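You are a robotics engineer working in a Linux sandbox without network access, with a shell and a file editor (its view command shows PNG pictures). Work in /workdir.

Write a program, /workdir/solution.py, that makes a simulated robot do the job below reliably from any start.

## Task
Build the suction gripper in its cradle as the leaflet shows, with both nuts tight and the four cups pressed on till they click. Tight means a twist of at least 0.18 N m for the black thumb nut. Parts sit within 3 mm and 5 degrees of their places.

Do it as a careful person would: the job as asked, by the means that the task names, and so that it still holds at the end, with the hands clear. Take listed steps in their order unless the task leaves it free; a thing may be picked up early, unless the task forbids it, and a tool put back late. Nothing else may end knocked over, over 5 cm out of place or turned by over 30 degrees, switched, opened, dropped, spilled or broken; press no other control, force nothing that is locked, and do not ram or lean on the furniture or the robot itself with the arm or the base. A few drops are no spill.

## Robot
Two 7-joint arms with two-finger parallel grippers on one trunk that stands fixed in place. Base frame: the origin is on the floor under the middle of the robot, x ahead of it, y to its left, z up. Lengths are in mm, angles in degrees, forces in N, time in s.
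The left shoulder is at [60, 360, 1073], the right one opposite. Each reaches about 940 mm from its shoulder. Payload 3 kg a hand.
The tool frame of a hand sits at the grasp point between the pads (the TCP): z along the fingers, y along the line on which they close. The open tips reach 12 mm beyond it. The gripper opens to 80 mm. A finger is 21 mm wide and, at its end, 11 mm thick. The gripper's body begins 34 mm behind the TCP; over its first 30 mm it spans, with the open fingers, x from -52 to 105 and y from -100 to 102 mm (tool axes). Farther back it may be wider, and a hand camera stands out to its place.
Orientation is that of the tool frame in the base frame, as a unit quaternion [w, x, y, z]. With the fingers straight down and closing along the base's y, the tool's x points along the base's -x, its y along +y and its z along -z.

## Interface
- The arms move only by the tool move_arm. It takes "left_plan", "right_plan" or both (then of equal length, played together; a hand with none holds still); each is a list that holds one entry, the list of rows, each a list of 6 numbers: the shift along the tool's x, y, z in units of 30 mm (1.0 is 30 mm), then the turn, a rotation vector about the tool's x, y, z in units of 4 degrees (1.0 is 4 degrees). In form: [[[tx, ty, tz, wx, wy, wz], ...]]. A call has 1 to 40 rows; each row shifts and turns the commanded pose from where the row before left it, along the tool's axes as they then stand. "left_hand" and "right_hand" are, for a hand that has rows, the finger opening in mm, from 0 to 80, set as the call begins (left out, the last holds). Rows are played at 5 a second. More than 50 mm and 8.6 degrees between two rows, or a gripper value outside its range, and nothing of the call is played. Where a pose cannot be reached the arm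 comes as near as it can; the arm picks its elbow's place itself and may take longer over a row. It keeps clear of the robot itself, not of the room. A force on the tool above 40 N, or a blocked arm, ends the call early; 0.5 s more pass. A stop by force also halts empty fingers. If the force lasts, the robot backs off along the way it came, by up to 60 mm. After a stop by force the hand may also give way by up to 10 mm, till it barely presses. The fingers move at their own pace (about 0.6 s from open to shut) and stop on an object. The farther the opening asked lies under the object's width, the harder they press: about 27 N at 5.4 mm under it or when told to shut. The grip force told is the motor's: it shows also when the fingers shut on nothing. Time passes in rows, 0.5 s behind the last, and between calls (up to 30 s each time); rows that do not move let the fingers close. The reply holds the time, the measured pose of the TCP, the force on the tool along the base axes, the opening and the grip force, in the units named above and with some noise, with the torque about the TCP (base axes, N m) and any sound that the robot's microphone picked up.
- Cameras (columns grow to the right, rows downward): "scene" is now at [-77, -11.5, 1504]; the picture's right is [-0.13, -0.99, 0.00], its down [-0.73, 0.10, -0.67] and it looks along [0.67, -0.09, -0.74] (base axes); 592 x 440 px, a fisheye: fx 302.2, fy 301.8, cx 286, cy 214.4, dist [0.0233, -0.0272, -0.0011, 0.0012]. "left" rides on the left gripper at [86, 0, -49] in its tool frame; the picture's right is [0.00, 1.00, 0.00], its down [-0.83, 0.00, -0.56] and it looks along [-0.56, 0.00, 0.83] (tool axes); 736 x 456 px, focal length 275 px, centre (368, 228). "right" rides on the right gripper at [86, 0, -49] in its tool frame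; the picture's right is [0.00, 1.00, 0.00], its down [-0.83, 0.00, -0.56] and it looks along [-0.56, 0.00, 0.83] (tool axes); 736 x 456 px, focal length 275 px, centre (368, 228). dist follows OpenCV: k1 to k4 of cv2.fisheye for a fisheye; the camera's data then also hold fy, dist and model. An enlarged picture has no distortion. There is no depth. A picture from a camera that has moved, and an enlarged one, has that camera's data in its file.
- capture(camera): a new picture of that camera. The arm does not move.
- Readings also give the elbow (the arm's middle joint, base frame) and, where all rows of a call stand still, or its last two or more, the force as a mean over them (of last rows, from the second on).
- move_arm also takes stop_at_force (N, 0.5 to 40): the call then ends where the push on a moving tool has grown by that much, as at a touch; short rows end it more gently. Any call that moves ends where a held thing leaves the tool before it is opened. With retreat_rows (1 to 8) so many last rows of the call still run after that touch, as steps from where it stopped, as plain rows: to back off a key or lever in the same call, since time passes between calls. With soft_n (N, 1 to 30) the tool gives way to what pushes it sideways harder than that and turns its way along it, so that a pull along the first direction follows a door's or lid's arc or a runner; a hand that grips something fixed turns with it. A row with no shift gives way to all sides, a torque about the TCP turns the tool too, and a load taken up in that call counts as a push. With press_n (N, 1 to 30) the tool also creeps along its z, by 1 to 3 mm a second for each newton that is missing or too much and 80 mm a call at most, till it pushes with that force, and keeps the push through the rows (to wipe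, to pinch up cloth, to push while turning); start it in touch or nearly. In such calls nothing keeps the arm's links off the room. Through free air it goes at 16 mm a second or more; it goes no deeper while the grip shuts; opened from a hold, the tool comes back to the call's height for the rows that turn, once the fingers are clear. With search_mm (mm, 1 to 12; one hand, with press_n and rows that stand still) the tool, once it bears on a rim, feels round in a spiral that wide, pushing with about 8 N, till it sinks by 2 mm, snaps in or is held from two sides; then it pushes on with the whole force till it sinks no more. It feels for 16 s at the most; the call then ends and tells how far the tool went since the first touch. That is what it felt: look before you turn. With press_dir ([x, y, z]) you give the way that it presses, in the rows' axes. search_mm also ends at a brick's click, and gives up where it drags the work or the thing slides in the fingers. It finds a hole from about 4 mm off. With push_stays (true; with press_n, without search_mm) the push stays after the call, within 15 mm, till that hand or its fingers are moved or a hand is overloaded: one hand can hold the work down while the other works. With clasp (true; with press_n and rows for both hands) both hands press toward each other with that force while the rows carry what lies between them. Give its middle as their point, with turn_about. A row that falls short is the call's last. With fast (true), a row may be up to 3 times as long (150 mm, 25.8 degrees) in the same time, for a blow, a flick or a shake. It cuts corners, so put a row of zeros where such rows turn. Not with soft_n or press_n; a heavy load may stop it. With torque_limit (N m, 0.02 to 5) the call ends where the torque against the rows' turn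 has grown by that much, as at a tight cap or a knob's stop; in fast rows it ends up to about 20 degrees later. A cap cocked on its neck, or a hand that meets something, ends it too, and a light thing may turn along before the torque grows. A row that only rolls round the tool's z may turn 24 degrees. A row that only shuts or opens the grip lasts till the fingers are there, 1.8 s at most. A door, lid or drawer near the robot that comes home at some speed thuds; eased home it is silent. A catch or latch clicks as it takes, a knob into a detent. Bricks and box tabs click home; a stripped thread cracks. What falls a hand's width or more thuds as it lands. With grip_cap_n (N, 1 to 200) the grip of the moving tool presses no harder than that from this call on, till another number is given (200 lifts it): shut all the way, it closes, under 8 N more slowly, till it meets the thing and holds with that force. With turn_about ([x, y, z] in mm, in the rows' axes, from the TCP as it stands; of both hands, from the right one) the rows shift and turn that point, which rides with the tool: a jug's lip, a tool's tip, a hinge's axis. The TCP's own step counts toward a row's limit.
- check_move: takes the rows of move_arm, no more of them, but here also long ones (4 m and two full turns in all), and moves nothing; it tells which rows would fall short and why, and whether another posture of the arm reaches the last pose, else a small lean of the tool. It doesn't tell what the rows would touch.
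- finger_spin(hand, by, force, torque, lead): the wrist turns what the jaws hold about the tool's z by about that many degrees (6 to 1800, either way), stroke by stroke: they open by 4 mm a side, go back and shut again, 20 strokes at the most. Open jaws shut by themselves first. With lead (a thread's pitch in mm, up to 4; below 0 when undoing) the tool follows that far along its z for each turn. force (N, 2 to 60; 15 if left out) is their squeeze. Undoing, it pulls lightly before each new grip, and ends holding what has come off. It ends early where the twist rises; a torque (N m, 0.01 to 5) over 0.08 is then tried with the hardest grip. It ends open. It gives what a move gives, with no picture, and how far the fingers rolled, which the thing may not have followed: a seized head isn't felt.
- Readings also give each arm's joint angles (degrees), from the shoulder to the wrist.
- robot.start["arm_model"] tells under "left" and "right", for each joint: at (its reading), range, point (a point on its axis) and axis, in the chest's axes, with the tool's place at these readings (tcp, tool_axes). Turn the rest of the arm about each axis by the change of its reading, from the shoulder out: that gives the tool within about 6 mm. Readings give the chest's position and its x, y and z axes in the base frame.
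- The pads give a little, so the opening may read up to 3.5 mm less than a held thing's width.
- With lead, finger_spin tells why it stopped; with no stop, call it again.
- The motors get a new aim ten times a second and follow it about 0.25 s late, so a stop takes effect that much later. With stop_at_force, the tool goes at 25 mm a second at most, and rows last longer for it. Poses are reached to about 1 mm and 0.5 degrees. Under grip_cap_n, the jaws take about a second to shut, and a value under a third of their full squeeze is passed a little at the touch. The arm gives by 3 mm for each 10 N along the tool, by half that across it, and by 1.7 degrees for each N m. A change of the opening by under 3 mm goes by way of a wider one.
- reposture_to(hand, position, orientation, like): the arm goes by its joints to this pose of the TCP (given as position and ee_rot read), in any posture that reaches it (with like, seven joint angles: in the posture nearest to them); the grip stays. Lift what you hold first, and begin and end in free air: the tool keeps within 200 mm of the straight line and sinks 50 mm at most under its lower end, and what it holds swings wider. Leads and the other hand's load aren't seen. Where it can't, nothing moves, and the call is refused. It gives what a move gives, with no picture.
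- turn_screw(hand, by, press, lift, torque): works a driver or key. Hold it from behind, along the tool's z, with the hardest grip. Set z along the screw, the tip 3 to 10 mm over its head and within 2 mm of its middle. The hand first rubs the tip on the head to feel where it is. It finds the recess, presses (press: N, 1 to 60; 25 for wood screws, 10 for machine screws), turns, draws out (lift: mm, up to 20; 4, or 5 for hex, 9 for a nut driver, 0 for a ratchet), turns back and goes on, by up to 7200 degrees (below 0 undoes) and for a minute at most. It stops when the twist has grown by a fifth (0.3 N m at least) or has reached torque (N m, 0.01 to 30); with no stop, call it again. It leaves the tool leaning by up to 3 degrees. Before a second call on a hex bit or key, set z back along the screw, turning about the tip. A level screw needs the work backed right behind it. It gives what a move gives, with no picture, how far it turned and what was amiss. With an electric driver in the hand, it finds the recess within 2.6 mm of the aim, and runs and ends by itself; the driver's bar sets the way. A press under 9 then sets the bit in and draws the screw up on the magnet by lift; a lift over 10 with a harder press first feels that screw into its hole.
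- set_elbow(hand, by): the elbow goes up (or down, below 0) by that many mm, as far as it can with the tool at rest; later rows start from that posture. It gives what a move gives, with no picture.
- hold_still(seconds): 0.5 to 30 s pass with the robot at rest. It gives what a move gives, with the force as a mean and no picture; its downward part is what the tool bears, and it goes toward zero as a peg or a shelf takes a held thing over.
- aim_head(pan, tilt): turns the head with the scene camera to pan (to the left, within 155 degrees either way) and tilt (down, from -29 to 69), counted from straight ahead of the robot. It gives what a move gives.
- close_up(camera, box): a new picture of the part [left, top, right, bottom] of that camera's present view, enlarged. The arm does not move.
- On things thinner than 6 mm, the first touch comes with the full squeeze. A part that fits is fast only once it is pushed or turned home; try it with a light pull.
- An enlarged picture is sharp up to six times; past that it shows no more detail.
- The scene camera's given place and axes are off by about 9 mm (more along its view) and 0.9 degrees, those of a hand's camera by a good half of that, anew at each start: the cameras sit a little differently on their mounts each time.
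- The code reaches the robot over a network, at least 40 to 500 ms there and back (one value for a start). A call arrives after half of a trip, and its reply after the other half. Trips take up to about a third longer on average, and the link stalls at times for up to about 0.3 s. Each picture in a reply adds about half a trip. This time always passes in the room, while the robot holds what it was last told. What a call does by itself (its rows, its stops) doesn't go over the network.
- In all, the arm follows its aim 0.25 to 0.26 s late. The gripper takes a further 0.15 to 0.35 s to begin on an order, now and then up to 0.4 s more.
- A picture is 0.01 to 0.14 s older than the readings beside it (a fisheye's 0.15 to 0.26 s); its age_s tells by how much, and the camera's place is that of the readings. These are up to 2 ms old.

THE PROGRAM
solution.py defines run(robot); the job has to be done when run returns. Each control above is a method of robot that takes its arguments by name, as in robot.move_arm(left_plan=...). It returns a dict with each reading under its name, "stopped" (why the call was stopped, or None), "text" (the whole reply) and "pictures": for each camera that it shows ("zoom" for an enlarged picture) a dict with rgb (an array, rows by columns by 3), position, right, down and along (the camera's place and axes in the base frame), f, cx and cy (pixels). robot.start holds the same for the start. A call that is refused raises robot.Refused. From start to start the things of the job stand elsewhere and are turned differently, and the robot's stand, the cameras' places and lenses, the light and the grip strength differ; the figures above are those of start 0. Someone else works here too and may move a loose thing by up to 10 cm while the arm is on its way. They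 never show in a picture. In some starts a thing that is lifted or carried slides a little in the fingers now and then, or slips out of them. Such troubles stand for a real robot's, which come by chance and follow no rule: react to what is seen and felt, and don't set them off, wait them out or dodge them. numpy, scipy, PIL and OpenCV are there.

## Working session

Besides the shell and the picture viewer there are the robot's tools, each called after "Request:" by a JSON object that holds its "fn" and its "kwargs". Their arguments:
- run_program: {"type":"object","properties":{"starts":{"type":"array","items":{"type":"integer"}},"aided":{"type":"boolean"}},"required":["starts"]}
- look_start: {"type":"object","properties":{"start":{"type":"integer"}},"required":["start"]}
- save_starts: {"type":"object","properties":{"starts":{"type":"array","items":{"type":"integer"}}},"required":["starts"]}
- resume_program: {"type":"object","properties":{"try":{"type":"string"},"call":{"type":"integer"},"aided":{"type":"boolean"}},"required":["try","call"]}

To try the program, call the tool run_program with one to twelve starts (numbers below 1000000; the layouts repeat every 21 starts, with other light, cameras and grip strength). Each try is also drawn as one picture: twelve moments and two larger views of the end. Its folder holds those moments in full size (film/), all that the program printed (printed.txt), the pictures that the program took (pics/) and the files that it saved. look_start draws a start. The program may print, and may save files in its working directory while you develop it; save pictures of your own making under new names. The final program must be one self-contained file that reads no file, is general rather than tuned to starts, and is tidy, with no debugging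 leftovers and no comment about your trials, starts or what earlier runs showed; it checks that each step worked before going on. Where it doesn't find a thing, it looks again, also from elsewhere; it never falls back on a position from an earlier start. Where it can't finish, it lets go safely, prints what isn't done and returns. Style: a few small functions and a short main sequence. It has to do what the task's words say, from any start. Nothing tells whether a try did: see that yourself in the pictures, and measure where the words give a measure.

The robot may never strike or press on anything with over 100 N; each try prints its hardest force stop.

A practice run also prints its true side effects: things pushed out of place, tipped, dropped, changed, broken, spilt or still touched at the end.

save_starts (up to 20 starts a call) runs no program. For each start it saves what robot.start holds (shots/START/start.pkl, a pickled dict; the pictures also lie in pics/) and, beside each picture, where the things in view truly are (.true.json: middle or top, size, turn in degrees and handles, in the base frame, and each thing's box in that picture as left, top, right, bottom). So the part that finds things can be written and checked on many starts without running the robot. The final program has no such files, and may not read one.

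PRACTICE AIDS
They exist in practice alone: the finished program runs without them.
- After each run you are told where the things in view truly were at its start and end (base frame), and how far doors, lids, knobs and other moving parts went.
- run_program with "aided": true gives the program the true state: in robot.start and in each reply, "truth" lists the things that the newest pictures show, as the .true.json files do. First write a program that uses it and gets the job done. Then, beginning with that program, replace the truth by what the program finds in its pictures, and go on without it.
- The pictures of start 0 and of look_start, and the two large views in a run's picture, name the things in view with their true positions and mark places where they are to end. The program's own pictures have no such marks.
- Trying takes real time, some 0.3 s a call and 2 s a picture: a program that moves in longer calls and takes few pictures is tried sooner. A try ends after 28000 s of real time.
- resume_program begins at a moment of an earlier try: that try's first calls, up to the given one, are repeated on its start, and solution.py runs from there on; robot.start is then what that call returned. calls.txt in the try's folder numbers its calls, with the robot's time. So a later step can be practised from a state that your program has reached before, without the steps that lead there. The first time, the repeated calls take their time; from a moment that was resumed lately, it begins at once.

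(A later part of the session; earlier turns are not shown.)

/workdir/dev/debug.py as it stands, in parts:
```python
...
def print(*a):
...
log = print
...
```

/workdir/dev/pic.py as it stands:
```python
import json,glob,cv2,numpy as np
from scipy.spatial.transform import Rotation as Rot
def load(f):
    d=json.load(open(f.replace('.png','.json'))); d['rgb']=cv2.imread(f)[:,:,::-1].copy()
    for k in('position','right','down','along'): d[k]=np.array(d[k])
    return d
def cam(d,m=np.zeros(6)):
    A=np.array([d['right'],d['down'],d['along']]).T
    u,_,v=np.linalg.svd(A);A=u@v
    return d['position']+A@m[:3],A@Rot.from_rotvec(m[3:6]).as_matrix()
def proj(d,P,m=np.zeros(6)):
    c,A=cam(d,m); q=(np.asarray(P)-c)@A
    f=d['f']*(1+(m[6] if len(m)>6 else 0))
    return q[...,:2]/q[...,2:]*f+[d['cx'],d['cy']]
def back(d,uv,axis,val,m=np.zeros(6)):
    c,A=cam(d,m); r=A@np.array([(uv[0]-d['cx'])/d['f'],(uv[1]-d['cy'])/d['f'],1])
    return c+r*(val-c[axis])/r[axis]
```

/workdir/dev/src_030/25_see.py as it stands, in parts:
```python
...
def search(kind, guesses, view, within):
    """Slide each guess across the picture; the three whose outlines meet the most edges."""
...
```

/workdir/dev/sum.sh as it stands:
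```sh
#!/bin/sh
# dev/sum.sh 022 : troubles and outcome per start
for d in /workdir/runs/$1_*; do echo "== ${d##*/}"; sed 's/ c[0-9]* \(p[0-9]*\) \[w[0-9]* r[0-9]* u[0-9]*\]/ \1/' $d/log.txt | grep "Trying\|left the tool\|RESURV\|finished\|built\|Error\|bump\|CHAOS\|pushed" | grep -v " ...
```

Request:
{"fn": "run_program", "kwargs": {"starts": [120,121,122,123,124,125,126,127,128,129,130,131], "aided": true}}

```text
start 120: the program ran to its end; ended at 1492 s after 391 calls; force stops 0; side effects: none; picture: runs/031_start120/film.png
truly, at the start (base frame, mm): cup bar middle [661.0, 200.0, 760.0], turned -72.0 degrees; white sleeve middle [885.0, 260.0, 749.0], turned -130.0 degrees; white sleeve middle [628.0, 278.0, 749.0], turned 22.0 degrees; cup bar middle [638.0, -160.0, 760.0], turned -126.0 degrees; white sleeve middle [588.0, 263.0, 749.0], turned 122.0 degrees; white sleeve middle [564.0, 221.0, 749.0], turned -149.0 degrees; black thumb nut middle [814.0, 149.0, 748.0], turned -105.0 degrees; orange suction cup middle [624.0, -336.0, 756.0], turned -179.0 degrees; orange suction cup middle [724.0, -380.0, 756.0], turned 71.0 degrees; black thumb nut middle [775.0, -417.0, 748.0], turned 128.0 degrees; orange suction cup middle [586.0, -249.0, 756.0], turned -10.0 degrees; orange suction cup middle [904.0, -223.0, 756.0], turned 114.0 degrees; gripper beam middle [714.0, 12.0, 775.0], turned -90.0 degrees
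truly, at the end (base frame, mm): cup bar middle [714.0, 90.0, 804.0], turned -91.0 degrees; white sleeve middle [773.0, -67.0, 805.0], turned -174.0 degrees; white sleeve middle [774.0, 90.0, 805.0], turned -23.0 degrees; cup bar middle [713.0, -65.0, 804.0], turned -91.0 degrees; white sleeve middle [653.0, -64.0, 805.0], turned 107.0 degrees; white sleeve middle [655.0, 91.0, 805.0], turned -164.0 degrees; black thumb nut middle [714.0, 91.0, 804.0], turned -83.0 degrees; orange suction cup middle [654.0, 92.0, 830.0], turned -149.0 degrees; orange suction cup middle [774.0, 89.0, 830.0], turned 72.0 degrees; black thumb nut middle [713.0, -65.0, 804.0], turned 148.0 degrees; orange suction cup middle [653.0, -65.0, 830.0], turned 4.0 degrees; orange suction cup middle [773.0, -66.0, 830.0], turned 143.0 degrees
1485 c390 p127 [w1726 r1387 u137] The suction gripper is built.

start 121: the program ran to its end; ended at 808 s after 239 calls; force stops 0; side effects: none; picture: runs/031_start121/film.png
truly, at the start (base frame, mm): cup bar middle [705.0, 480.0, 760.0], turned -40.0 degrees; white sleeve middle [688.0, 379.0, 749.0], turned -41.0 degrees; white sleeve middle [900.0, 270.0, 749.0], turned 113.0 degrees; cup bar middle [616.0, 13.0, 760.0], turned 12.0 degrees; white sleeve middle [852.0, 389.0, 757.0], turned 113.0 degrees; white sleeve middle [662.0, 303.0, 749.0], turned 35.0 degrees; black thumb nut middle [718.0, 289.0, 748.0], turned -133.0 degrees; orange suction cup middle [674.0, -127.0, 756.0], turned 0.0 degrees; orange suction cup middle [707.0, -65.0, 756.0], turned 157.0 degrees; black thumb nut middle [574.0, -75.0, 748.0], turned 93.0 degrees; orange suction cup middle [700.0, -282.0, 756.0], turned -83.0 degrees; orange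 suction cup middle [796.0, -282.0, 756.0], turned -119.0 degrees; gripper beam middle [749.0, 118.0, 775.0], turned -90.0 degrees
truly, at the end (base frame, mm): cup bar middle [751.0, 219.0, 801.0], turned -90.0 degrees; white sleeve middle [688.0, 379.0, 749.0], turned -41.0 degrees; white sleeve middle [900.0, 270.0, 749.0], turned 113.0 degrees; cup bar middle [750.0, 41.0, 804.0], turned 90.0 degrees; white sleeve middle [852.0, 389.0, 757.0], turned 113.0 degrees; white sleeve middle [662.0, 303.0, 749.0], turned 35.0 degrees; black thumb nut middle [718.0, 289.0, 748.0], turned -133.0 degrees; orange suction cup middle [674.0, -127.0, 756.0], turned 0.0 degrees; orange suction cup middle [707.0, -65.0, 756.0], turned 157.0 degrees; black thumb nut middle [574.0, -75.0, 748.0], turned 93.0 degrees; orange suction cup middle [700.0, -282.0, 756.0], turned -83.0 degrees; orange suction cup middle [796.0, -282.0, 756.0], turned -119.0 degrees
("RESURVEY" in l for l in _lines) > 2: raise SystemError("debug cap")
                                                                            ^^^^^^^^^^^^^^^^^^^^^^^^^^^^^^
SystemError: debug cap

start 122: the program ran to its end; ended at 1663 s after 435 calls; force stops 0; side effects: none; picture: runs/031_start122/film.png
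truly, at the start (base frame, mm): cup bar middle [648.0, 467.0, 760.0], turned 5.0 degrees; white sleeve middle [946.0, 422.0, 749.0], turned 157.0 degrees; white sleeve middle [820.0, 344.0, 757.0], turned 117.0 degrees; cup bar middle [600.0, -97.0, 760.0], turned -160.0 degrees; white sleeve middle [824.0, 197.0, 749.0], turned -27.0 degrees; white sleeve middle [587.0, 48.0, 749.0], turned -126.0 degrees; black thumb nut middle [563.0, 318.0, 748.0], turned 127.0 degrees; orange suction cup middle [565.0, -195.0, 756.0], turned -9.0 degrees; orange suction cup middle [849.0, -81.0, 756.0], turned 38.0 degrees; black thumb nut middle [695.0, -82.0, 748.0], turned 163.0 degrees; orange suction cup middle [760.0, -116.0, 756.0], turned 8.0 degrees; orange suction cup middle [647.0, -250.0, 756.0], turned 40.0 degrees; gripper beam middle [714.0, 83.0, 775.0], turned -90.0 degrees
truly, at the end (base frame, mm): cup bar middle [714.0, 161.0, 804.0], turned 90.0 degrees; white sleeve middle [773.0, 4.0, 805.0], turned -37.0 degrees; white sleeve middle [775.0, 161.0, 805.0], turned 132.0 degrees; cup bar middle [713.0, 5.0, 804.0], turned -91.0 degrees; white sleeve middle [654.0, 161.0, 805.0], turned -85.0 degrees; white sleeve middle [653.0, 7.0, 805.0], turned 160.0 degrees; black thumb nut middle [714.0, 161.0, 804.0], turned 83.0 degrees; orange suction cup middle [654.0, 161.0, 830.0], turned 19.0 degrees; orange suction cup middle [774.0, 161.0, 830.0], turned 116.0 degrees; black thumb nut middle [714.0, 5.0, 804.0], turned 140.0 degrees; orange suction cup middle [653.0, 6.0, 830.0], turned 23.0 degrees; orange suction cup middle [773.0, 4.0, 830.0], turned 55.0 degrees
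1657 c434 p136 [w1913 r1529 u161] The suction gripper is built.

start 123: the program ran to its end; ended at 1748 s after 429 calls; force stops 0; side effects: none; picture: runs/031_start123/film.png
truly, at the start (base frame, mm): cup bar middle [730.0, 425.0, 760.0], turned 24.0 degrees; white sleeve middle [863.0, 205.0, 749.0], turned -85.0 degrees; white sleeve middle [595.0, 211.0, 749.0], turned -141.0 degrees; cup bar middle [681.0, -158.0, 760.0], turned 140.0 degrees; white sleeve middle [621.0, 158.0, 749.0], turned 105.0 degrees; white sleeve middle [754.0, 235.0, 749.0], turned -91.0 degrees; black thumb nut middle [588.0, 86.0, 748.0], turned 90.0 degrees; orange suction cup middle [742.0, -200.0, 756.0], turned 127.0 degrees; orange suction cup middle [844.0, -92.0, 756.0], turned -62.0 degrees; black thumb nut middle [699.0, -265.0, 748.0], turned 88.0 degrees; orange suction cup middle [631.0, -313.0, 756.0], turned 151.0 degrees; orange suction cup middle [921.0, -287.0, 756.0], turned 134.0 degrees; gripper beam middle [749.0, 47.0, 775.0], turned -90.0 degrees
truly, at the end (base frame, mm): cup bar middle [749.0, 125.0, 804.0], turned 90.0 degrees; white sleeve middle [809.0, -31.0, 805.0], turned -55.0 degrees; white sleeve middle [689.0, 125.0, 805.0], turned -141.0 degrees; cup bar middle [748.0, -30.0, 804.0], turned 89.0 degrees; white sleeve middle [689.0, -29.0, 805.0], turned 86.0 degrees; white sleeve middle [809.0, 126.0, 805.0], turned -62.0 degrees; black thumb nut middle [749.0, 126.0, 804.0], turned 33.0 degrees; orange suction cup middle [689.0, 125.0, 830.0], turned 156.0 degrees; orange suction cup middle [688.0, -30.0, 830.0], turned -4.0 degrees; black thumb nut middle [749.0, -30.0, 804.0], turned 78.0 degrees; orange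 suction cup middle [809.0, 125.0, 830.0], turned -137.0 degrees; orange suction cup middle [808.0, -31.0, 830.0], turned 149.0 degrees
1742 c428 p134 [w2044 r1630 u174] The suction gripper is built.

start 124: the program ran to its end; ended at 1829 s after 435 calls; force stops 0; side effects: none; picture: runs/031_start124/film.png
truly, at the start (base frame, mm): cup bar middle [790.0, 277.0, 760.0], turned 94.0 degrees; white sleeve middle [620.0, 340.0, 749.0], turned -76.0 degrees; white sleeve middle [700.0, 364.0, 749.0], turned -29.0 degrees; cup bar middle [642.0, -329.0, 760.0], turned -112.0 degrees; white sleeve middle [697.0, 424.0, 749.0], turned -42.0 degrees; white sleeve middle [594.0, 286.0, 749.0], turned 151.0 degrees; black thumb nut middle [651.0, 248.0, 748.0], turned -30.0 degrees; orange suction cup middle [789.0, -32.0, 764.0], turned 42.0 degrees; orange suction cup middle [564.0, -50.0, 756.0], turned -116.0 degrees; black thumb nut middle [584.0, -222.0, 748.0], turned 180.0 degrees; orange suction cup middle [612.0, -4.0, 756.0], turned -85.0 degrees; orange suction cup middle [901.0, -120.0, 756.0], turned -83.0 degrees; gripper beam middle [714.0, 83.0, 775.0], turned -90.0 degrees
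truly, at the end (base frame, mm): cup bar middle [714.0, 161.0, 804.0], turned 90.0 degrees; white sleeve middle [654.0, 7.0, 805.0], turned -105.0 degrees; white sleeve middle [774.0, 161.0, 805.0], turned -44.0 degrees; cup bar middle [713.0, 5.0, 804.0], turned -91.0 degrees; white sleeve middle [774.0, 3.0, 805.0], turned -71.0 degrees; white sleeve middle [654.0, 161.0, 805.0], turned 150.0 degrees; black thumb nut middle [714.0, 161.0, 804.0], turned -38.0 degrees; orange suction cup middle [773.0, 3.0, 830.0], turned -79.0 degrees; orange suction cup middle [654.0, 161.0, 830.0], turned -56.0 degrees; black thumb nut middle [713.0, 5.0, 804.0], turned 168.0 degrees; orange suction cup middle [653.0, 6.0, 830.0], turned -41.0 degrees; orange suction cup middle [774.0, 161.0, 830.0], turned 157.0 degrees
1822 c434 p137 [w2114 r1717 u175] The suction gripper is built.

start 125: the program ran to its end; ended at 1729 s after 421 calls; force stops 0; side effects: none; picture: runs/031_start125/film.png
truly, at the start (base frame, mm): cup bar middle [629.0, 149.0, 760.0], turned -107.0 degrees; white sleeve middle [575.0, -157.0, 749.0], turned 144.0 degrees; white sleeve middle [772.0, 354.0, 749.0], turned -55.0 degrees; cup bar middle [868.0, -228.0, 760.0], turned 41.0 degrees; white sleeve middle [570.0, -35.0, 749.0], turned 168.0 degrees; white sleeve middle [811.0, 116.0, 749.0], turned 168.0 degrees; black thumb nut middle [600.0, 273.0, 748.0], turned 20.0 degrees; orange suction cup middle [564.0, -343.0, 756.0], turned 74.0 degrees; orange suction cup middle [782.0, -473.0, 756.0], turned -26.0 degrees; black thumb nut middle [552.0, 12.0, 748.0], turned -2.0 degrees; orange suction cup middle [685.0, -257.0, 756.0], turned 28.0 degrees; orange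 suction cup middle [680.0, -420.0, 756.0], turned 27.0 degrees; gripper beam middle [714.0, -59.0, 775.0], turned -90.0 degrees
truly, at the end (base frame, mm): cup bar middle [714.0, 20.0, 804.0], turned -91.0 degrees; white sleeve middle [653.0, -136.0, 805.0], turned 159.0 degrees; white sleeve middle [775.0, 19.0, 805.0], turned -86.0 degrees; cup bar middle [714.0, -137.0, 804.0], turned 89.0 degrees; white sleeve middle [654.0, 20.0, 805.0], turned 168.0 degrees; white sleeve middle [774.0, -138.0, 805.0], turned 154.0 degrees; black thumb nut middle [713.0, -137.0, 804.0], turned -67.0 degrees; orange suction cup middle [774.0, -138.0, 830.0], turned 90.0 degrees; orange suction cup middle [774.0, 19.0, 830.0], turned 4.0 degrees; black thumb nut middle [714.0, 19.0, 804.0], turned -82.0 degrees; orange suction cup middle [654.0, -136.0, 830.0], turned 27.0 degrees; orange suction cup middle [654.0, 20.0, 830.0], turned 58.0 degrees
1722 c420 p135 [w1926 r1578 u151] The suction gripper is built.

start 126: the program ran to its end; ended at 1696 s after 437 calls; force stops 0; side effects: none; picture: runs/031_start126/film.png
truly, at the start (base frame, mm): cup bar middle [674.0, 289.0, 760.0], turned -48.0 degrees; white sleeve middle [596.0, 99.0, 749.0], turned -114.0 degrees; white sleeve middle [561.0, -239.0, 749.0], turned -101.0 degrees; cup bar middle [660.0, -579.0, 760.0], turned 169.0 degrees; white sleeve middle [844.0, -15.0, 749.0], turned -55.0 degrees; white sleeve middle [563.0, 14.0, 749.0], turned 140.0 degrees; black thumb nut middle [698.0, 34.0, 748.0], turned 146.0 degrees; orange suction cup middle [891.0, -335.0, 756.0], turned 157.0 degrees; orange suction cup middle [624.0, -388.0, 756.0], turned 30.0 degrees; black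 thumb nut middle [673.0, -308.0, 748.0], turned -85.0 degrees; orange suction cup middle [601.0, -481.0, 756.0], turned -65.0 degrees; orange suction cup middle [709.0, -336.0, 753.0], turned 9.0 degrees; gripper beam middle [714.0, -129.0, 775.0], turned -90.0 degrees
truly, at the end (base frame, mm): cup bar middle [714.0, -52.0, 804.0], turned 90.0 degrees; white sleeve middle [774.0, -209.0, 805.0], turned -143.0 degrees; white sleeve middle [654.0, -208.0, 805.0], turned -99.0 degrees; cup bar middle [714.0, -208.0, 804.0], turned 90.0 degrees; white sleeve middle [773.0, -51.0, 805.0], turned -38.0 degrees; white sleeve middle [653.0, -52.0, 805.0], turned 139.0 degrees; black thumb nut middle [713.0, -52.0, 804.0], turned 127.0 degrees; orange suction cup middle [774.0, -52.0, 830.0], turned -141.0 degrees; orange suction cup middle [774.0, -208.0, 830.0], turned 46.0 degrees; black thumb nut middle [714.0, -208.0, 804.0], turned -111.0 degrees; orange suction cup middle [654.0, -52.0, 830.0], turned -20.0 degrees; orange suction cup middle [654.0, -208.0, 830.0], turned 5.0 degrees
1690 c436 p142 [w1957 r1576 u164] The suction gripper is built.

start 127: the program ran to its end; ended at 1647 s after 426 calls; force stops 0; side effects: none; picture: runs/031_start127/film.png
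truly, at the start (base frame, mm): cup bar middle [654.0, 284.0, 760.0], turned -33.0 degrees; white sleeve middle [756.0, 232.0, 749.0], turned -132.0 degrees; white sleeve middle [789.0, 335.0, 757.0], turned 117.0 degrees; cup bar middle [680.0, -96.0, 760.0], turned -89.0 degrees; white sleeve middle [599.0, 34.0, 749.0], turned 48.0 degrees; white sleeve middle [633.0, 437.0, 749.0], turned 156.0 degrees; black thumb nut middle [612.0, 333.0, 748.0], turned -168.0 degrees; orange suction cup middle [875.0, -304.0, 756.0], turned 3.0 degrees; orange suction cup middle [885.0, -171.0, 756.0], turned -5.0 degrees; black thumb nut middle [623.0, -230.0, 748.0], turned -65.0 degrees; orange suction cup middle [702.0, -305.0, 756.0], turned -87.0 degrees; orange suction cup middle [855.0, -89.0, 756.0], turned -85.0 degrees; gripper beam middle [714.0, 83.0, 775.0], turned -90.0 degrees
truly, at the end (base frame, mm): cup bar middle [713.0, 161.0, 804.0], turned 90.0 degrees; white sleeve middle [774.0, 5.0, 805.0], turned -117.0 degrees; white sleeve middle [772.0, 162.0, 805.0], turned 161.0 degrees; cup bar middle [714.0, 5.0, 804.0], turned 89.0 degrees; white sleeve middle [653.0, 6.0, 805.0], turned -28.0 degrees; white sleeve middle [653.0, 161.0, 805.0], turned 126.0 degrees; black thumb nut middle [714.0, 161.0, 804.0], turned 151.0 degrees; orange suction cup middle [774.0, 5.0, 830.0], turned 62.0 degrees; orange suction cup middle [773.0, 162.0, 830.0], turned 70.0 degrees; black thumb nut middle [714.0, 5.0, 804.0], turned -80.0 degrees; orange suction cup middle [654.0, 6.0, 830.0], turned -57.0 degrees; orange suction cup middle [653.0, 161.0, 830.0], turned -25.0 degrees
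1642 c425 p137 [w1926 r1570 u154] The suction gripper is built.

start 128: the program ran to its end; ended at 1509 s after 379 calls; force stops 0; side effects: none; picture: runs/031_start128/film.png
truly, at the start (base frame, mm): cup bar middle [643.0, 253.0, 760.0], turned -147.0 degrees; white sleeve middle [599.0, 43.0, 749.0], turned 121.0 degrees; white sleeve middle [785.0, 205.0, 757.0], turned -133.0 degrees; cup bar middle [649.0, -239.0, 760.0], turned -83.0 degrees; white sleeve middle [600.0, 194.0, 749.0], turned -91.0 degrees; white sleeve middle [828.0, 194.0, 757.0], turned 147.0 degrees; black thumb nut middle [620.0, 87.0, 748.0], turned -55.0 degrees; orange suction cup middle [561.0, -366.0, 756.0], turned 87.0 degrees; orange suction cup middle [561.0, -111.0, 756.0], turned -90.0 degrees; black thumb nut middle [718.0, -465.0, 748.0], turned 86.0 degrees; orange suction cup middle [842.0, -229.0, 756.0], turned -161.0 degrees; orange suction cup middle [675.0, -405.0, 756.0], turned 78.0 degrees; gripper beam middle [714.0, -59.0, 775.0], turned -90.0 degrees
truly, at the end (base frame, mm): cup bar middle [715.0, 19.0, 804.0], turned -91.0 degrees; white sleeve middle [773.0, -138.0, 805.0], turned 169.0 degrees; white sleeve middle [775.0, 18.0, 805.0], turned -137.0 degrees; cup bar middle [714.0, -137.0, 804.0], turned -91.0 degrees; white sleeve middle [655.0, 20.0, 805.0], turned -106.0 degrees; white sleeve middle [654.0, -136.0, 805.0], turned 148.0 degrees; black thumb nut middle [714.0, 19.0, 804.0], turned -81.0 degrees; orange suction cup middle [655.0, 20.0, 830.0], turned 116.0 degrees; orange suction cup middle [654.0, -136.0, 830.0], turned -121.0 degrees; black thumb nut middle [714.0, -137.0, 804.0], turned 93.0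 degrees; orange suction cup middle [775.0, 18.0, 830.0], turned -177.0 degrees; orange suction cup middle [774.0, -138.0, 830.0], turned 92.0 degrees
1502 c378 p124 [w1762 r1414 u137] The suction gripper is built.

start 129: the program ran to its end; ended at 1703 s after 426 calls; force stops 0; side effects: none; picture: runs/031_start129/film.png
truly, at the start (base frame, mm): cup bar middle [885.0, 334.0, 760.0], turned 170.0 degrees; white sleeve middle [587.0, 262.0, 749.0], turned -13.0 degrees; white sleeve middle [609.0, 152.0, 749.0], turned -53.0 degrees; cup bar middle [674.0, -163.0, 760.0], turned -85.0 degrees; white sleeve middle [655.0, 335.0, 749.0], turned 35.0 degrees; white sleeve middle [605.0, 93.0, 747.0], turned -86.0 degrees; black thumb nut middle [813.0, 156.0, 748.0], turned 20.0 degrees; orange suction cup middle [549.0, -228.0, 756.0], turned -177.0 degrees; orange suction cup middle [560.0, -18.0, 756.0], turned -123.0 degrees; black thumb nut middle [620.0, -255.0, 748.0], turned -123.0 degrees; orange suction cup middle [729.0, -280.0, 764.0], turned -51.0 degrees; orange suction cup middle [903.0, -218.0, 756.0], turned -37.0 degrees; gripper beam middle [714.0, 12.0, 775.0], turned -90.0 degrees
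truly, at the end (base frame, mm): cup bar middle [713.0, 91.0, 804.0], turned 89.0 degrees; white sleeve middle [773.0, 90.0, 805.0], turned -13.0 degrees; white sleeve middle [653.0, 91.0, 805.0], turned -67.0 degrees; cup bar middle [713.0, -65.0, 804.0], turned -91.0 degrees; white sleeve middle [774.0, -66.0, 805.0], turned 51.0 degrees; white sleeve middle [653.0, -64.0, 805.0], turned -52.0 degrees; black thumb nut middle [713.0, 91.0, 804.0], turned 38.0 degrees; orange suction cup middle [653.0, 91.0, 830.0], turned -161.0 degrees; orange suction cup middle [653.0, -65.0, 830.0], turned -123.0 degrees; black thumb nut middle [714.0, -65.0, 804.0], turned -134.0 degrees; orange suction cup middle [773.0, -66.0, 830.0], turned -36.0 degrees; orange suction cup middle [773.0, 90.0, 830.0], turned -7.0 degrees
1696 c425 p136 [w1994 r1524 u223] The suction gripper is built.

start 130: the program ran to its end; ended at 1787 s after 481 calls; force stops 0; side effects: none; picture: runs/031_start130/film.png
truly, at the start (base frame, mm): cup bar middle [645.0, 264.0, 760.0], turned 51.0 degrees; white sleeve middle [781.0, 249.0, 757.0], turned -33.0 degrees; white sleeve middle [828.0, 123.0, 749.0], turned -93.0 degrees; cup bar middle [647.0, -177.0, 760.0], turned -97.0 degrees; white sleeve middle [559.0, 269.0, 749.0], turned -131.0 degrees; white sleeve middle [709.0, 370.0, 749.0], turned -103.0 degrees; black thumb nut middle [646.0, 163.0, 748.0], turned 5.0 degrees; orange suction cup middle [860.0, -152.0, 756.0], turned -53.0 degrees; orange suction cup middle [580.0, -60.0, 756.0], turned 158.0 degrees; black thumb nut middle [793.0, -382.0, 748.0], turned 105.0 degrees; orange suction cup middle [740.0, -247.0, 764.0], turned -72.0 degrees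; orange suction cup middle [653.0, -359.0, 756.0], turned -1.0 degrees; gripper beam middle [714.0, 12.0, 775.0], turned -90.0 degrees
truly, at the end (base frame, mm): cup bar middle [714.0, 90.0, 804.0], turned 88.0 degrees; white sleeve middle [654.0, -66.0, 805.0], turned -124.0 degrees; white sleeve middle [774.0, 87.0, 805.0], turned -123.0 degrees; cup bar middle [714.0, -67.0, 804.0], turned -90.0 degrees; white sleeve middle [654.0, 91.0, 805.0], turned -160.0 degrees; white sleeve middle [774.0, -67.0, 805.0], turned -103.0 degrees; black thumb nut middle [714.0, 89.0, 804.0], turned -24.0 degrees; orange suction cup middle [774.0, 88.0, 830.0], turned 57.0 degrees; orange suction cup middle [654.0, -66.0, 830.0], turned 116.0 degrees; black thumb nut middle [713.0, -66.0, 804.0], turned 96.0 degrees; orange suction cup middle [774.0, -67.0, 830.0], turned -73.0 degrees; orange suction cup middle [654.0, 91.0, 830.0], turned 28.0 degrees
1781 c480 p154 [w2043 r1686 u177] The suction gripper is built.

start 131: the program ran to its end; ended at 1898 s after 498 calls; force stops 0; side effects: none; picture: runs/031_start131/film.png
truly, at the start (base frame, mm): cup bar middle [657.0, 191.0, 760.0], turned -112.0 degrees; white sleeve middle [903.0, 151.0, 749.0], turned 5.0 degrees; white sleeve middle [764.0, 128.0, 749.0], turned 57.0 degrees; cup bar middle [631.0, -182.0, 760.0], turned -162.0 degrees; white sleeve middle [612.0, -48.0, 749.0], turned -132.0 degrees; white sleeve middle [847.0, 343.0, 749.0], turned -110.0 degrees; black thumb nut middle [639.0, 345.0, 748.0], turned 103.0 degrees; orange suction cup middle [753.0, -227.0, 756.0], turned 92.0 degrees; orange suction cup middle [926.0, -397.0, 756.0], turned -138.0 degrees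; black thumb nut middle [691.0, -437.0, 748.0], turned 27.0 degrees; orange suction cup middle [895.0, -197.0, 756.0], turned 89.0 degrees; orange suction cup middle [705.0, -363.0, 756.0], turned 133.0 degrees; gripper beam middle [749.0, -23.0, 775.0], turned -90.0 degrees
truly, at the end (base frame, mm): cup bar middle [750.0, 54.0, 804.0], turned -91.0 degrees; white sleeve middle [688.0, -100.0, 805.0], turned 65.0 degrees; white sleeve middle [810.0, 53.0, 805.0], turned 105.0 degrees; cup bar middle [748.0, -101.0, 804.0], turned 89.0 degrees; white sleeve middle [690.0, 55.0, 805.0], turned -133.0 degrees; white sleeve middle [808.0, -103.0, 805.0], turned 173.0 degrees; black thumb nut middle [750.0, 54.0, 804.0], turned 49.0 degrees; orange suction cup middle [688.0, -100.0, 830.0], turned 91.0 degrees; orange suction cup middle [810.0, 54.0, 830.0], turned 133.0 degrees; black thumb nut middle [748.0, -102.0, 804.0], turned 17.0 degrees; orange suction cup middle [808.0, -103.0, 830.0], turned 134.0 degrees; orange suction cup middle [690.0, 55.0, 830.0], turned 163.0 degrees
1892 c497 p151 [w2125 r1697 u212] The suction gripper is built.
```

```bash
cd /workdir; dev/sum.sh 031; sed -n '/PLAN/,$p' runs/031_start121/log.txt | cut -c1-220 | head -80
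```

```text
== 031_start120
1209 p101   pushed [ 0.62 -0.64  0.31] [-1.70 1.60 3.70]
1485 p127 The suction gripper is built.
== 031_start121
 512 p62    ! stopped in row 4 (left hand): the held thing left the tool
 538 p66 RESURVEY [(cup,[796 -282],1.00,0) (cup,[700 -282],1.00,0) (cup,[674 -127],1.00,0) (cup,[707 -65],1.00
 696 p90 RESURVEY [(cup,[796 -282],1.00,0) (cup,[700 -282],1.00,0) (cup,[674 -127],1.00,0) (cup,[707 -65],1.00
 800 p108 RESURVEY [(cup,[796 -282],1.00,0) (cup,[700 -282],1.00,0) (cup,[674 -127],1.00,0) (cup,[707 -65],1.0
    if _state["clock"] > LIMIT or sum("RESURVEY" in l for l in _lines) > 2: raise SystemError("debug cap")
SystemError: debug cap
== 031_start122
1657 p136 The suction gripper is built.
== 031_start123
1247 p93   pushed [-0.22  0.69 -0.19] [-0.40 -2.20 3.00]
1592 p123   pushed [ 0.57 -0.14  0.32] [-4.30 -1.00 3.60]
1742 p134 The suction gripper is built.
== 031_start124
1822 p137 The suction gripper is built.
== 031_start125
1722 p135 The suction gripper is built.
== 031_start126
 391 p53    ! stopped in row 10 (right hand): the held thing left the tool
1325 p108 the sleeve has been moved.
1539 p128   pushed [ 0.07 -0.43  0.77] [-0.90 -0.60 5.00]
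1690 p142 The suction gripper is built.
== 031_start127
1131 p94 the sleeve has been moved.
1642 p137 The suction gripper is built.
== 031_start128
1502 p124 The suction gripper is built.
== 031_start129
1696 p136 The suction gripper is built.
== 031_start130
 786 p76    ! stopped in row 11 (right hand): the held thing left the tool
1196 p101   pushed [-0.17 -0.58 -0.31] [-2.00 2.10 6.30]
1338 p113   pushed [ 0.3  -0.03  0.19] [0.30 -0.70 3.00]
1569 p136    ! stopped in row 8 (right hand): the held thing left the tool
1781 p154 The suction gripper is built.
== 031_start131
 370 p53 the cup has been moved.
1437 p110   pushed [-0.28  0.02  0.28] [0.10 0.20 3.70]
1872 p149   pushed [-0.22  0.18  0.79] [-1.90 -0.90 5.40]
1892 p151 The suction gripper is built.
 395 c107 p52 [w584 r316 u83] PLAN cup bar left (0,-78,44) from 615,12 t0 e9 lean0 roll-1 slack137 open40
 416 c111 p54 [w598 r328 u84] seat 0.79 [ 0.04 -0.03 -0.15]
 421 c113 p55 [w603 r332 u84] unmoved 0.75 [ 0.63  0.22 -0.88] T:bar 616,13,760 t0
 427 c115 p55 [w605 r334 u84] grasp [-0.24  0.95  0.3 ] None
 428 c116 p55 [w607 r336 u84] shut 21.20 43.80 [-1.10 0.40 1.20]
 437 c118 p56 [w623 r344 u85] load 0.67 [ 0.41  0.13  0.53 -0.05  0.26 -0.01] [747.54  40.71 838.97] T:bar 748,40,839 t0 0.22
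 447 c121 p56 [w632 r354 u86]   felt [ 0.84 -0.12  2.17] [-0.30 -0.90 0.20] stopped
 467 c127 p58 [w648 r368 u87] on_pin cup bar 0.73 [  1.41 -77.93  43.7 ] 0.25 0.08 T:bar 750,40,804 t0
 467 c127 p58 [w648 r368 u87] PLAN cup bar left (0,78,44) from 705,479 t0 e18 lean0 roll84 slack136 open40
 479 c131 p60 [w657 r377 u88] seat 0.79 [-0.22  0.49 -0.13]
 488 c133 p61 [w663 r382 u88] unmoved 0.73 [-0.03 -0.87 -0.66] T:bar 705,480,760 t0
 493 c135 p61 [w666 r385 u88] grasp [ 0.34  1.15 -0.4 ] None
 495 c136 p61 [w667 r387 u88] shut 21.20 43.60 [0.00 -0.10 -0.10]
 506 c139 p62 [w682 r399 u89] load 0.68 [ 0.79  0.17  5.04 -0.13  0.53  0.23] [749.54 196.53 833.46] T:bar 750,196,834 t0 0.65
 512 c141 p62 [w687 r404 u89]    ! stopped in row 4 (left hand): the held thing left the tool; the commanded pose is now the measured one
 512 c141 p62 [w687 r404 u89] Trying again: the cup bar has left the fingers.
 538 c151 p66 [w716 r428 u92] on_pin cup bar 0.20 [ 0.15 78.51 44.43] 0.06 0.02 T:bar 751,219,801 t85
 538 c151 p66 [w716 r428 u92] RESURVEY [(cup,[796 -282],1.00,0) (cup,[700 -282],1.00,0) (cup,[674 -127],1.00,0) (cup,[707 -65],1.00,0) (nut,[574 -75],1.00,0) (eve,[900 270],1.00,0) (nut,[718 290],1.00,0) (eve,[663 304],1
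 654 c195 p87 [w845 r519 u123] locate cup bar 0.35 3 [750.76 191.57 762.46] 120.23 T:eam 749,119,775 t0
 696 c201 p90 [w895 r546 u143] locate cup bar 0.35 3 [794.65 201.86 767.49] 172.10 T:eam 749,119,775 t0
 696 c201 p90 [w895 r546 u143] RESURVEY [(cup,[796 -282],1.00,0) (cup,[700 -282],1.00,0) (cup,[674 -127],1.00,0) (cup,[707 -65],1.00,0) (nut,[574 -75],1.00,0) (eve,[900 270],1.00,0) (nut,[718 290],1.00,0) (eve,[663 304],
 800 c238 p108 [w983 r631 u147] RESURVEY [(cup,[796 -282],1.00,0) (cup,[700 -282],1.00,0) (cup,[674 -127],1.00,0) (cup,[707 -65],1.00,0) (nut,[574 -75],1.00,0) (eve,[900 270],1.00,0) (nut,[718 290],1.00,0) (eve,[663 304]
 800 c239 p108 [w988 r636 u147] Traceback (most recent call last):
  File "solution.py", line 1568, in run
    _run(Spy(robot))
    ~~~~^^^^^^^^^^^^
  File "solution.py", line 1487, in run
    mount_all(hands, kind)
    ~~~~~~~~~^^^^^^^^^^^^^
  File "solution.py", line 1463, in mount_all
    attempt(next_move, hands, kind, seats)
    ~~~~~~~^^^^^^^^^^^^^^^^^^^^^^^^^^^^^^^
  File "solution.py", line 1354, in attempt
    return step(hands, *arguments)
  File "solution.py", line 1444, in next_move
    plan = choose(hands, kind, seats)
  File "solution.py", line 1404, in choose
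    survey(use(hand, hands), around)
           ~~~^^^^^^^^^^^^^
  File "solution.py", line 1369, in use
    other.park()
    ~~~~~~~~~~^^
  File "solution.py", line 823, in park
    self.travel(Pose(np.array([400, 420 * self.side, TABLE + 300]), DOWN))
    ~~~~~~~~~~~^^^^^^^^^^^^^^^^^^^^^^^^^^^^^^^^^^^^^^^^^^^^^^^^^^^^^^^^^^^
  File "solution.py", line 819, in travel
    self.move(*map(way.raised(heights).pick, stops), goal, step=step, **options)
    ~~~~~~~~~^^^^^^^^^^^^^^^^^^^^^^^^^^^^^^^^^^^^^^^^^^^^^^^^^^^^^^^^^^^^^^^^^^^
  File "solution.py", line 797, in move
    stopped = self.play(self.rows(path, step), goal=path[-1], **options)
  File "solution.py", line 782, in play
    if self.call(self.robot.move_arm, **{f"{self.name}_plan": [rows[first:first + 40]]}, **options):
       ~~~~~~~~~^^^^^^^^^^^^^^^^^^^^^^^^^^^^^^^^^^^^^^^^^^^^^^^^^^^^^^^^^^^^^^^^^^^^^^^^^^^^^^^^^^^
  File "solution.py", line 768, in call
    self.reply, self.parked, self.busy = self.ask(control, **arguments), False, True
                                         ~~~~~~~~^^^^^^^^^^^^^^^^^^^^^^
  File "solution.py", line 759, in ask
    return control(**arguments)
  File "solution.py", line 1536, in call
    if _state["clock"] > LIMIT or sum("RESURVEY" in l for l in _lines) > 2: raise SystemError("debug cap")
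                                                                            ^^^^^^^^^^^^^^^^^^^^^^^^^^^^^^
SystemError: debug cap
```

View /workdir/runs/031_start121/film.png

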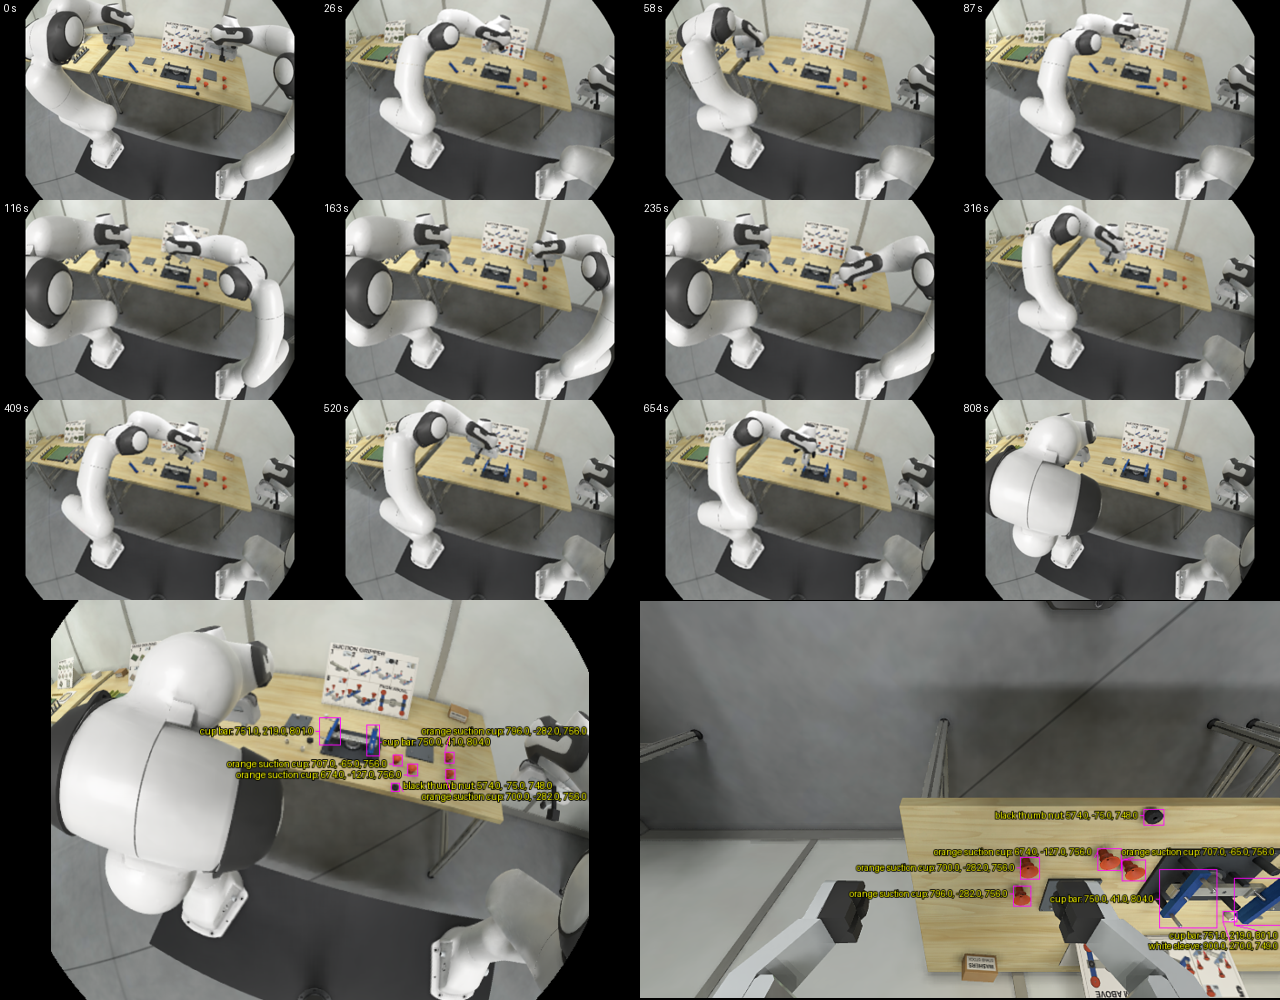

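```bash
cd /workdir
python3 - <<'E'
import glob,re
n=0;runs=0
for r in ('022','023','024','026','028','029','031'):
    for d in sorted(glob.glob(f'/workdir/runs/{r}_*')):
        try: L=open(d+'/log.txt').read().split('\n')
        except: continue
        runs+=1
        for i,l in enumerate(L):
            if 'has left the fingers' in l or 'slid too far' in l:
                prev=[x for x in L[:i] if '!' not in x][-1]
                pl=[x for x in L[:i] if 'PLAN' in x][-1]
                nxt=[x for x in L[i+1:i+8] if 'locate' in x or 'on_pin' in x]
                f=lambda s:re.sub(r'^.*?\] ','',s)
                print(d[-13:],f(l)[14:40],'|',f(prev)[:44],'|',f(pl)[5:36],'|',[re.sub(r'.*T:','',x) for x in nxt[:2]])
                n+=1
print(n,runs)
E
cat dev/exp/chaos.py; cat dev/offline.py
```

```text
s/022_start50 the thumb nut has left the | shut 27.00 27.30 [0.60 -0.40 -0.20] | thumb nut right [ 732. -536.] f | ['nut 791,-489,748 t0']
s/022_start53 the cup bar has left the f | shut 21.20 30.60 [0.30 -0.20 -0.30] | cup bar left (0,78,44) from 666 | ['eam 714,-59,775 t0', 'bar 690,121,760 t0']
s/023_start66 the cup has left the finge | shut 25.00 28.90 [-0.10 0.40 0.30] | cup right [ 780. -416.] from 89 | ['eve 570,92,747 t90']
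s/023_start66 the sleeve has left the fi | shut 13.80 28.80 [0.80 -0.20 -0.80] | sleeve right [564.  88.] from 6 | ['eve 570,92,747 t90', 'eve 659,208,747 t90']
s/023_start66 the cup bar has left the f | shut 21.10 28.80 [0.40 -0.90 0.70] | cup bar left (0,78,44) from 780 | ['eam 714,12,775 t0', 'bar 741,286,759 t90']
s/023_start66 the cup bar has left the f | grasp [-0.92  1.5   1.24] None | cup bar left [780. 400.] from 7 | ['bar 741,286,759 t90', 'bar 741,286,759 t90']
s/023_start66 the cup bar has left the f | grasp [-1.65  0.36 -0.69] None | cup bar left [780. 400.] from 7 | ['bar 741,286,759 t90', 'bar 661,422,760 t0']
s/024_start70 the sleeve has left the fi | shut 14.40 22.80 [0.40 0.30 -0.30] | sleeve left [780. 304.] from 87 | ['eve 900,163,747 t90', 'eve 779,352,747 t90']
s/026_start90 the thumb nut has left the | shut 26.30 37.50 [0.30 -0.50 -0.50] | thumb nut right (0,-78,56) from | ['bar 749,-31,804 t0', 'nut 634,-63,748 t0']
s/026_start96 the cup bar has left the f | shut 7.40 35.20 [0.70 0.20 0.00] | cup bar right [684. -80.] from  | ['bar 730,-105,760 t0', 'bar 685,-80,760 t0']
/028_start108 the sleeve has left the fi | shut 14.90 24.60 [-0.10 -0.80 0.60] | sleeve right (60,-78,56) from 6 | ['bar 713,-65,804 t0', 'eve 613,153,749 t0']
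/028_start108 the sleeve has left the fi | shut 14.40 25.00 [1.00 0.10 0.60] | sleeve right (60,-78,56) from 6 | ['bar 713,-65,804 t0', 'eve 611,138,749 t0']
/028_start109 the sleeve has left the fi | shut 15.10 22.70 [-0.50 -0.40 0.40] | sleeve left (-60,-78,56) from 7 | ['bar 714,-67,804 t0', 'eve 611,124,749 t0']
/028_start109 the sleeve has left the fi | shut 14.90 23.20 [-0.60 0.10 -0.40] | sleeve left (-60,-78,56) from 7 | ['bar 714,-67,804 t0', 'eve 641,184,747 t90']
/028_start110 the sleeve has left the fi | shut 14.90 25.30 [0.30 -0.60 0.00] | sleeve left [708. 280.] from 90 | ['eve 853,146,747 t90', 'eve 756,352,747 t90']
/028_start113 the cup has left the finge | shut 36.80 26.50 [-0.40 0.00 0.00] | cup right (60,78,74) from 877,- | ['eve 773,20,805 t0', 'cup 915,-301,753 t70']
/028_start113 the cup has left the finge | grasp [-0.56  0.62 -0.81] None | cup right [ 732. -536.] from 91 | ['cup 918,-305,753 t70', 'cup 730,-544,753 t70']
/028_start116 the cup bar has left the f | shut 21.20 37.30 [0.60 0.20 -0.30] | cup bar right (0,-78,44) from 6 | ['eam 714,-59,775 t0', 'bar 661,-209,760 t0']
/028_start116 the cup bar has left the f | shut 21.40 37.60 [0.10 0.60 0.50] | cup bar right (0,-78,44) from 6 | ['eam 714,-59,775 t0', 'bar 661,-206,760 t0']
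/028_start116 the sleeve has left the fi | shut 14.70 37.20 [0.00 -0.30 0.60] | sleeve left [612. 112.] from 89 | ['eve 780,233,757 t0', 'eve 636,159,749 t0']
/031_start121 the cup bar has left the f | load 0.68 [ 0.79  0.17  5.04 -0.13  0.53  0. | cup bar left (0,78,44) from 705 | ['bar 751,219,801 t85', 'eam 749,119,775 t0']
/031_start125 the thumb nut has left the | shut 26.50 23.60 [-0.20 0.10 0.00] | thumb nut left [564. 232.] from | ['nut 567,223,748 t0']
/031_start126 the cup has left the finge | shut 36.80 21.00 [-0.70 0.00 -0.40] | cup right [ 564. -344.] from 70 | ['cup 686,-337,753 t70', 'cup 565,-345,756 t0']
/031_start130 the thumb nut has left the | shut 26.70 37.10 [0.80 0.20 0.30] | thumb nut right (0,-78,56) from | ['bar 714,-66,804 t0', 'nut 791,-354,751 t38']
/031_start130 the cup has left the finge | shut 36.40 37.30 [-0.50 -0.20 0.70] | cup right (60,78,74) from 860,- | ['eve 773,88,805 t0', 'cup 854,-134,753 t70']
25 74


_rng = np.random.default_rng()
_travel, _play = Hand.travel, Hand.play
_chaos = dict(armed=False, n=0)
LIMIT = 3600


def _trav(self, goal, **o):
    _chaos["armed"] = bool(self.load) and np.linalg.norm(goal.p - self.pose.p) > 70 and _rng.random() < 0.4 and _chaos["n"] < 7
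    try:
        return _travel(self, goal, **o)
    finally:
        _chaos["armed"] = False


def _pl(self, rows, opening=None, **o):
    if _chaos["armed"]:
        _chaos["armed"] = False
        _chaos["n"] += 1
        k = _rng.integers(3, len(rows) - 2)
        _play(self, rows[:k])
        log("CHAOS drop", self.load.kind.name, k, len(rows), self.cradle.inverse().apply((self.pose @ self.load.held).p))
        _play(self, [STILL] * 2, opening=min(80, self.reading("opening") + 8))
    return _play(self, rows, opening, **o)


Hand.travel, Hand.play = _trav, _pl
import sys,glob,json,time; sys.path.insert(0,'/workdir/dev')
import pic
exec(''.join(open(f).read() for f in sorted(glob.glob('/workdir/dev/src/*.py'))))
np.set_printoptions(precision=2,suppress=True,linewidth=170)
def draw(view,items,at=None,span=None,size=240):
    im=np.nan_to_num(view.image).astype(np.uint8)[:,:,::-1].copy()
    sc=1; o=np.zeros(2)
    if at is not None:
        h=span/2*view.f/np.linalg.norm(at-view.camera.p); c=view.pixels(at); sc=size/2/h; o=c-h
        im=cv2.warpAffine(im,np.array([[sc,0,-o[0]*sc],[0,sc,-o[1]*sc]]),(size,size))
    for kind,where,txt in items:
        P,_,_=kind.outline(where,view); uv=(view.pixels(P)-o)*sc
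        for u in uv: cv2.circle(im,(int(u[0]*8),int(u[1]*8)),5,(0,255,0),-1,shift=3)
        cv2.putText(im,txt,(2,12) if at is not None else tuple(uv.mean(0).astype(int)),0,.4,(255,0,255),1)
    return im
def sheet(ims,cols,f='/tmp/a.png'):
    ims=list(ims); ims+= [np.zeros_like(ims[0])]*(-len(ims)%cols)
    cv2.imwrite(f,np.vstack([np.hstack(ims[i:i+cols]) for i in range(0,len(ims),cols)]))
import pickle
KN={'bar':BAR,'nut':NUT,'sleeve':SLEEVE,'cup':CUP}
KIND={k.name:k for k in KINDS}
def P2(x): return x and Pose(*map(np.array,x))
class Run:
    def __init__(s,name):
        s.d='/workdir/runs/'+name
        s.meta={m['n']:m for m in map(json.loads,open(s.d+'/views.jsonl'))}
        s.files=sorted(glob.glob(s.d+'/pics/*zoom.png'),key=lambda f:int(f.split('/')[-1].split('_')[0]))
    def view(s,n,mount=None,plain=False):
        m=s.meta[n]; v=View(pic.load(s.files[n-1]),P2(m['given']),np.array(m['mount']) if mount is None else mount)
        v.tcp=Pose(np.array(m['tcp']),np.array(m['R'])); v.m=m; v.cradle=P2(m['cradle']); v.wood=m['wood'] and np.array(m['wood']); v.target=np.array(m['target'])
        if int(s.d.split('/')[-1][:3])<26:
            w=wood_pixels(v)
            if w.size>v.image.size/4 or n in (1,15): v.wood=np.median(w,0); v.own=True
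            elif not plain:
                for k in sorted([k for k in s.meta if k<n and s.meta[k]['hand']==m['hand']],key=lambda k:(np.linalg.norm(np.subtract(s.meta[k]['target'],m['target'])),-k)):
                    u=s.view(k,plain=True)
                    if hasattr(u,'own'): v.wood=u.wood; break
        if m['held']: v.kind=KIND[m['held'][0]]; v.held=P2(m['held'][1:])
        else:
            for f in fingers(m['opening']-3)+fingers(m['opening']+3): v.blank(v.tcp.apply(f*(1.15,1,1)+UP))
        return v
```

```bash
cd /workdir; python3 - <<'E'
import glob,re,collections
import numpy as np
D=collections.defaultdict(list)
for r in ('022','023','024','026','028','029','031'):
    for d in sorted(glob.glob(f'/workdir/runs/{r}_*')):
        try: L=open(d+'/log.txt').read().split('\n')
        except: continue
        kind=None
        for i,l in enumerate(L):
            m=re.search(r'PLAN (cup bar|thumb nut|sleeve|cup) ',l)
            if m: kind=m.group(1)
            m=re.search(r'\] load ([\d.]+) \[([^\]]*)\]',l)
            if m:
                v=[float(x) for x in m.group(2).split()]
                D[kind].append(v[2])
                if v[2]>3: print(d[-13:],kind,m.group(1),v[:3],v[4],'|',re.sub(r'^.*?\] ','',L[i+1])[:60])
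for k,v in D.items(): print(k,len(v),np.percentile(v,[5,50,95]))
E
ls runs | tr '\n' ' ' | cut -c1-3000; df -h /workdir | tail -1
```

```text
s/022_start46 cup bar 0.74 [0.09, -0.04, 3.56] 0.48 |   felt [ 0.91 -0.25  2.42] [-0.20 0.10 -0.40] stopped
s/024_start72 cup 0.76 [2.52, -0.04, 7.34] 0.18 |    ! heard: snap
s/026_start90 cup bar 0.70 [-0.13, -0.11, 4.0] -0.27 |   felt [ 0.24 -0.    0.09] [0.00 0.20 1.20] None
/028_start109 cup bar 0.73 [0.58, -0.16, 3.92] 0.55 |   felt [0.78 0.07 0.39] [0.10 -0.80 0.00] stopped
/028_start113 cup bar 0.76 [0.79, -0.14, 5.0] 0.41 |   felt [-0.57  0.14  0.49] [0.10 0.50 1.30] stopped
/031_start121 cup bar 0.68 [0.79, 0.17, 5.04] 0.53 |    ! stopped in row 4 (left hand): the held thing left the t
cup bar 148 [-0.979  -0.215   1.1465]
thumb nut 153 [-1.372 -0.41   0.232]
sleeve 286 [-1.18   -0.23    0.4975]
cup 278 [-1.5915 -0.685   0.323 ]
002_start0 003_start0 004_start10 005_start0 005_start14 005_start2 005_start3 005_start6 005_start7 006_start17 007_start1 008_start1 009_start1 010_start1 011_start2 012_start1 012_start2 014_start1 014_start2 014_start22 014_start43 015_start2 015_start22 015_start43 016_start1 016_start22 016_start43 017_start0 017_start12 017_start13 017_start14 017_start17 017_start18 017_start19 017_start3 017_start5 017_start6 017_start7 017_start8 018_start0 018_start10 018_start12 018_start13 018_start17 018_start19 018_start20 018_start3 018_start5 018_start6 018_start7 018_start8 019_start0 019_start1 019_start11 019_start12 019_start14 019_start19 019_start2 019_start4 019_start5 019_start6 019_start8 019_start9 020_start1 020_start8 021_start10 021_start13 021_start15 021_start16 021_start19 021_start2 021_start3 021_start5 022_start44 022_start45 022_start46 022_start47 022_start48 022_start49 022_start50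 022_start51 022_start52 022_start53 022_start54 022_start55 023_start56 023_start57 023_start58 023_start59 023_start60 023_start61 023_start62 023_start63 023_start64 023_start65 023_start66 023_start67 024_start68 024_start69 024_start70 024_start71 024_start72 024_start73 024_start74 024_start75 024_start76 024_start77 024_start78 024_start79 025_start80 025_start81 025_start82 025_start83 025_start84 025_start85 025_start86 025_start87 025_start88 025_start89 026_start100 026_start101 026_start90 026_start91 026_start92 026_start93 026_start94 026_start95 026_start96 026_start97 026_start98 026_start99 027_start102 027_start103 027_start104 027_start105 027_start106 027_start107 028_start108 028_start109 028_start110 028_start111 028_start112 028_start113 028_start114 028_start115 028_start116 028_start117 028_start118 028_start119 029_start114 029_start60 030_start10 030_start17 030_start3 030_start5 030_start7 030_start8 031_start120 031_start121 031_start122 031_start123 031_start124 031_start125 031_start126 031_start127 031_start128 031_start129 031_start130 031_start131 
/dev/vda        252G  7.6G   74G  10% /
```

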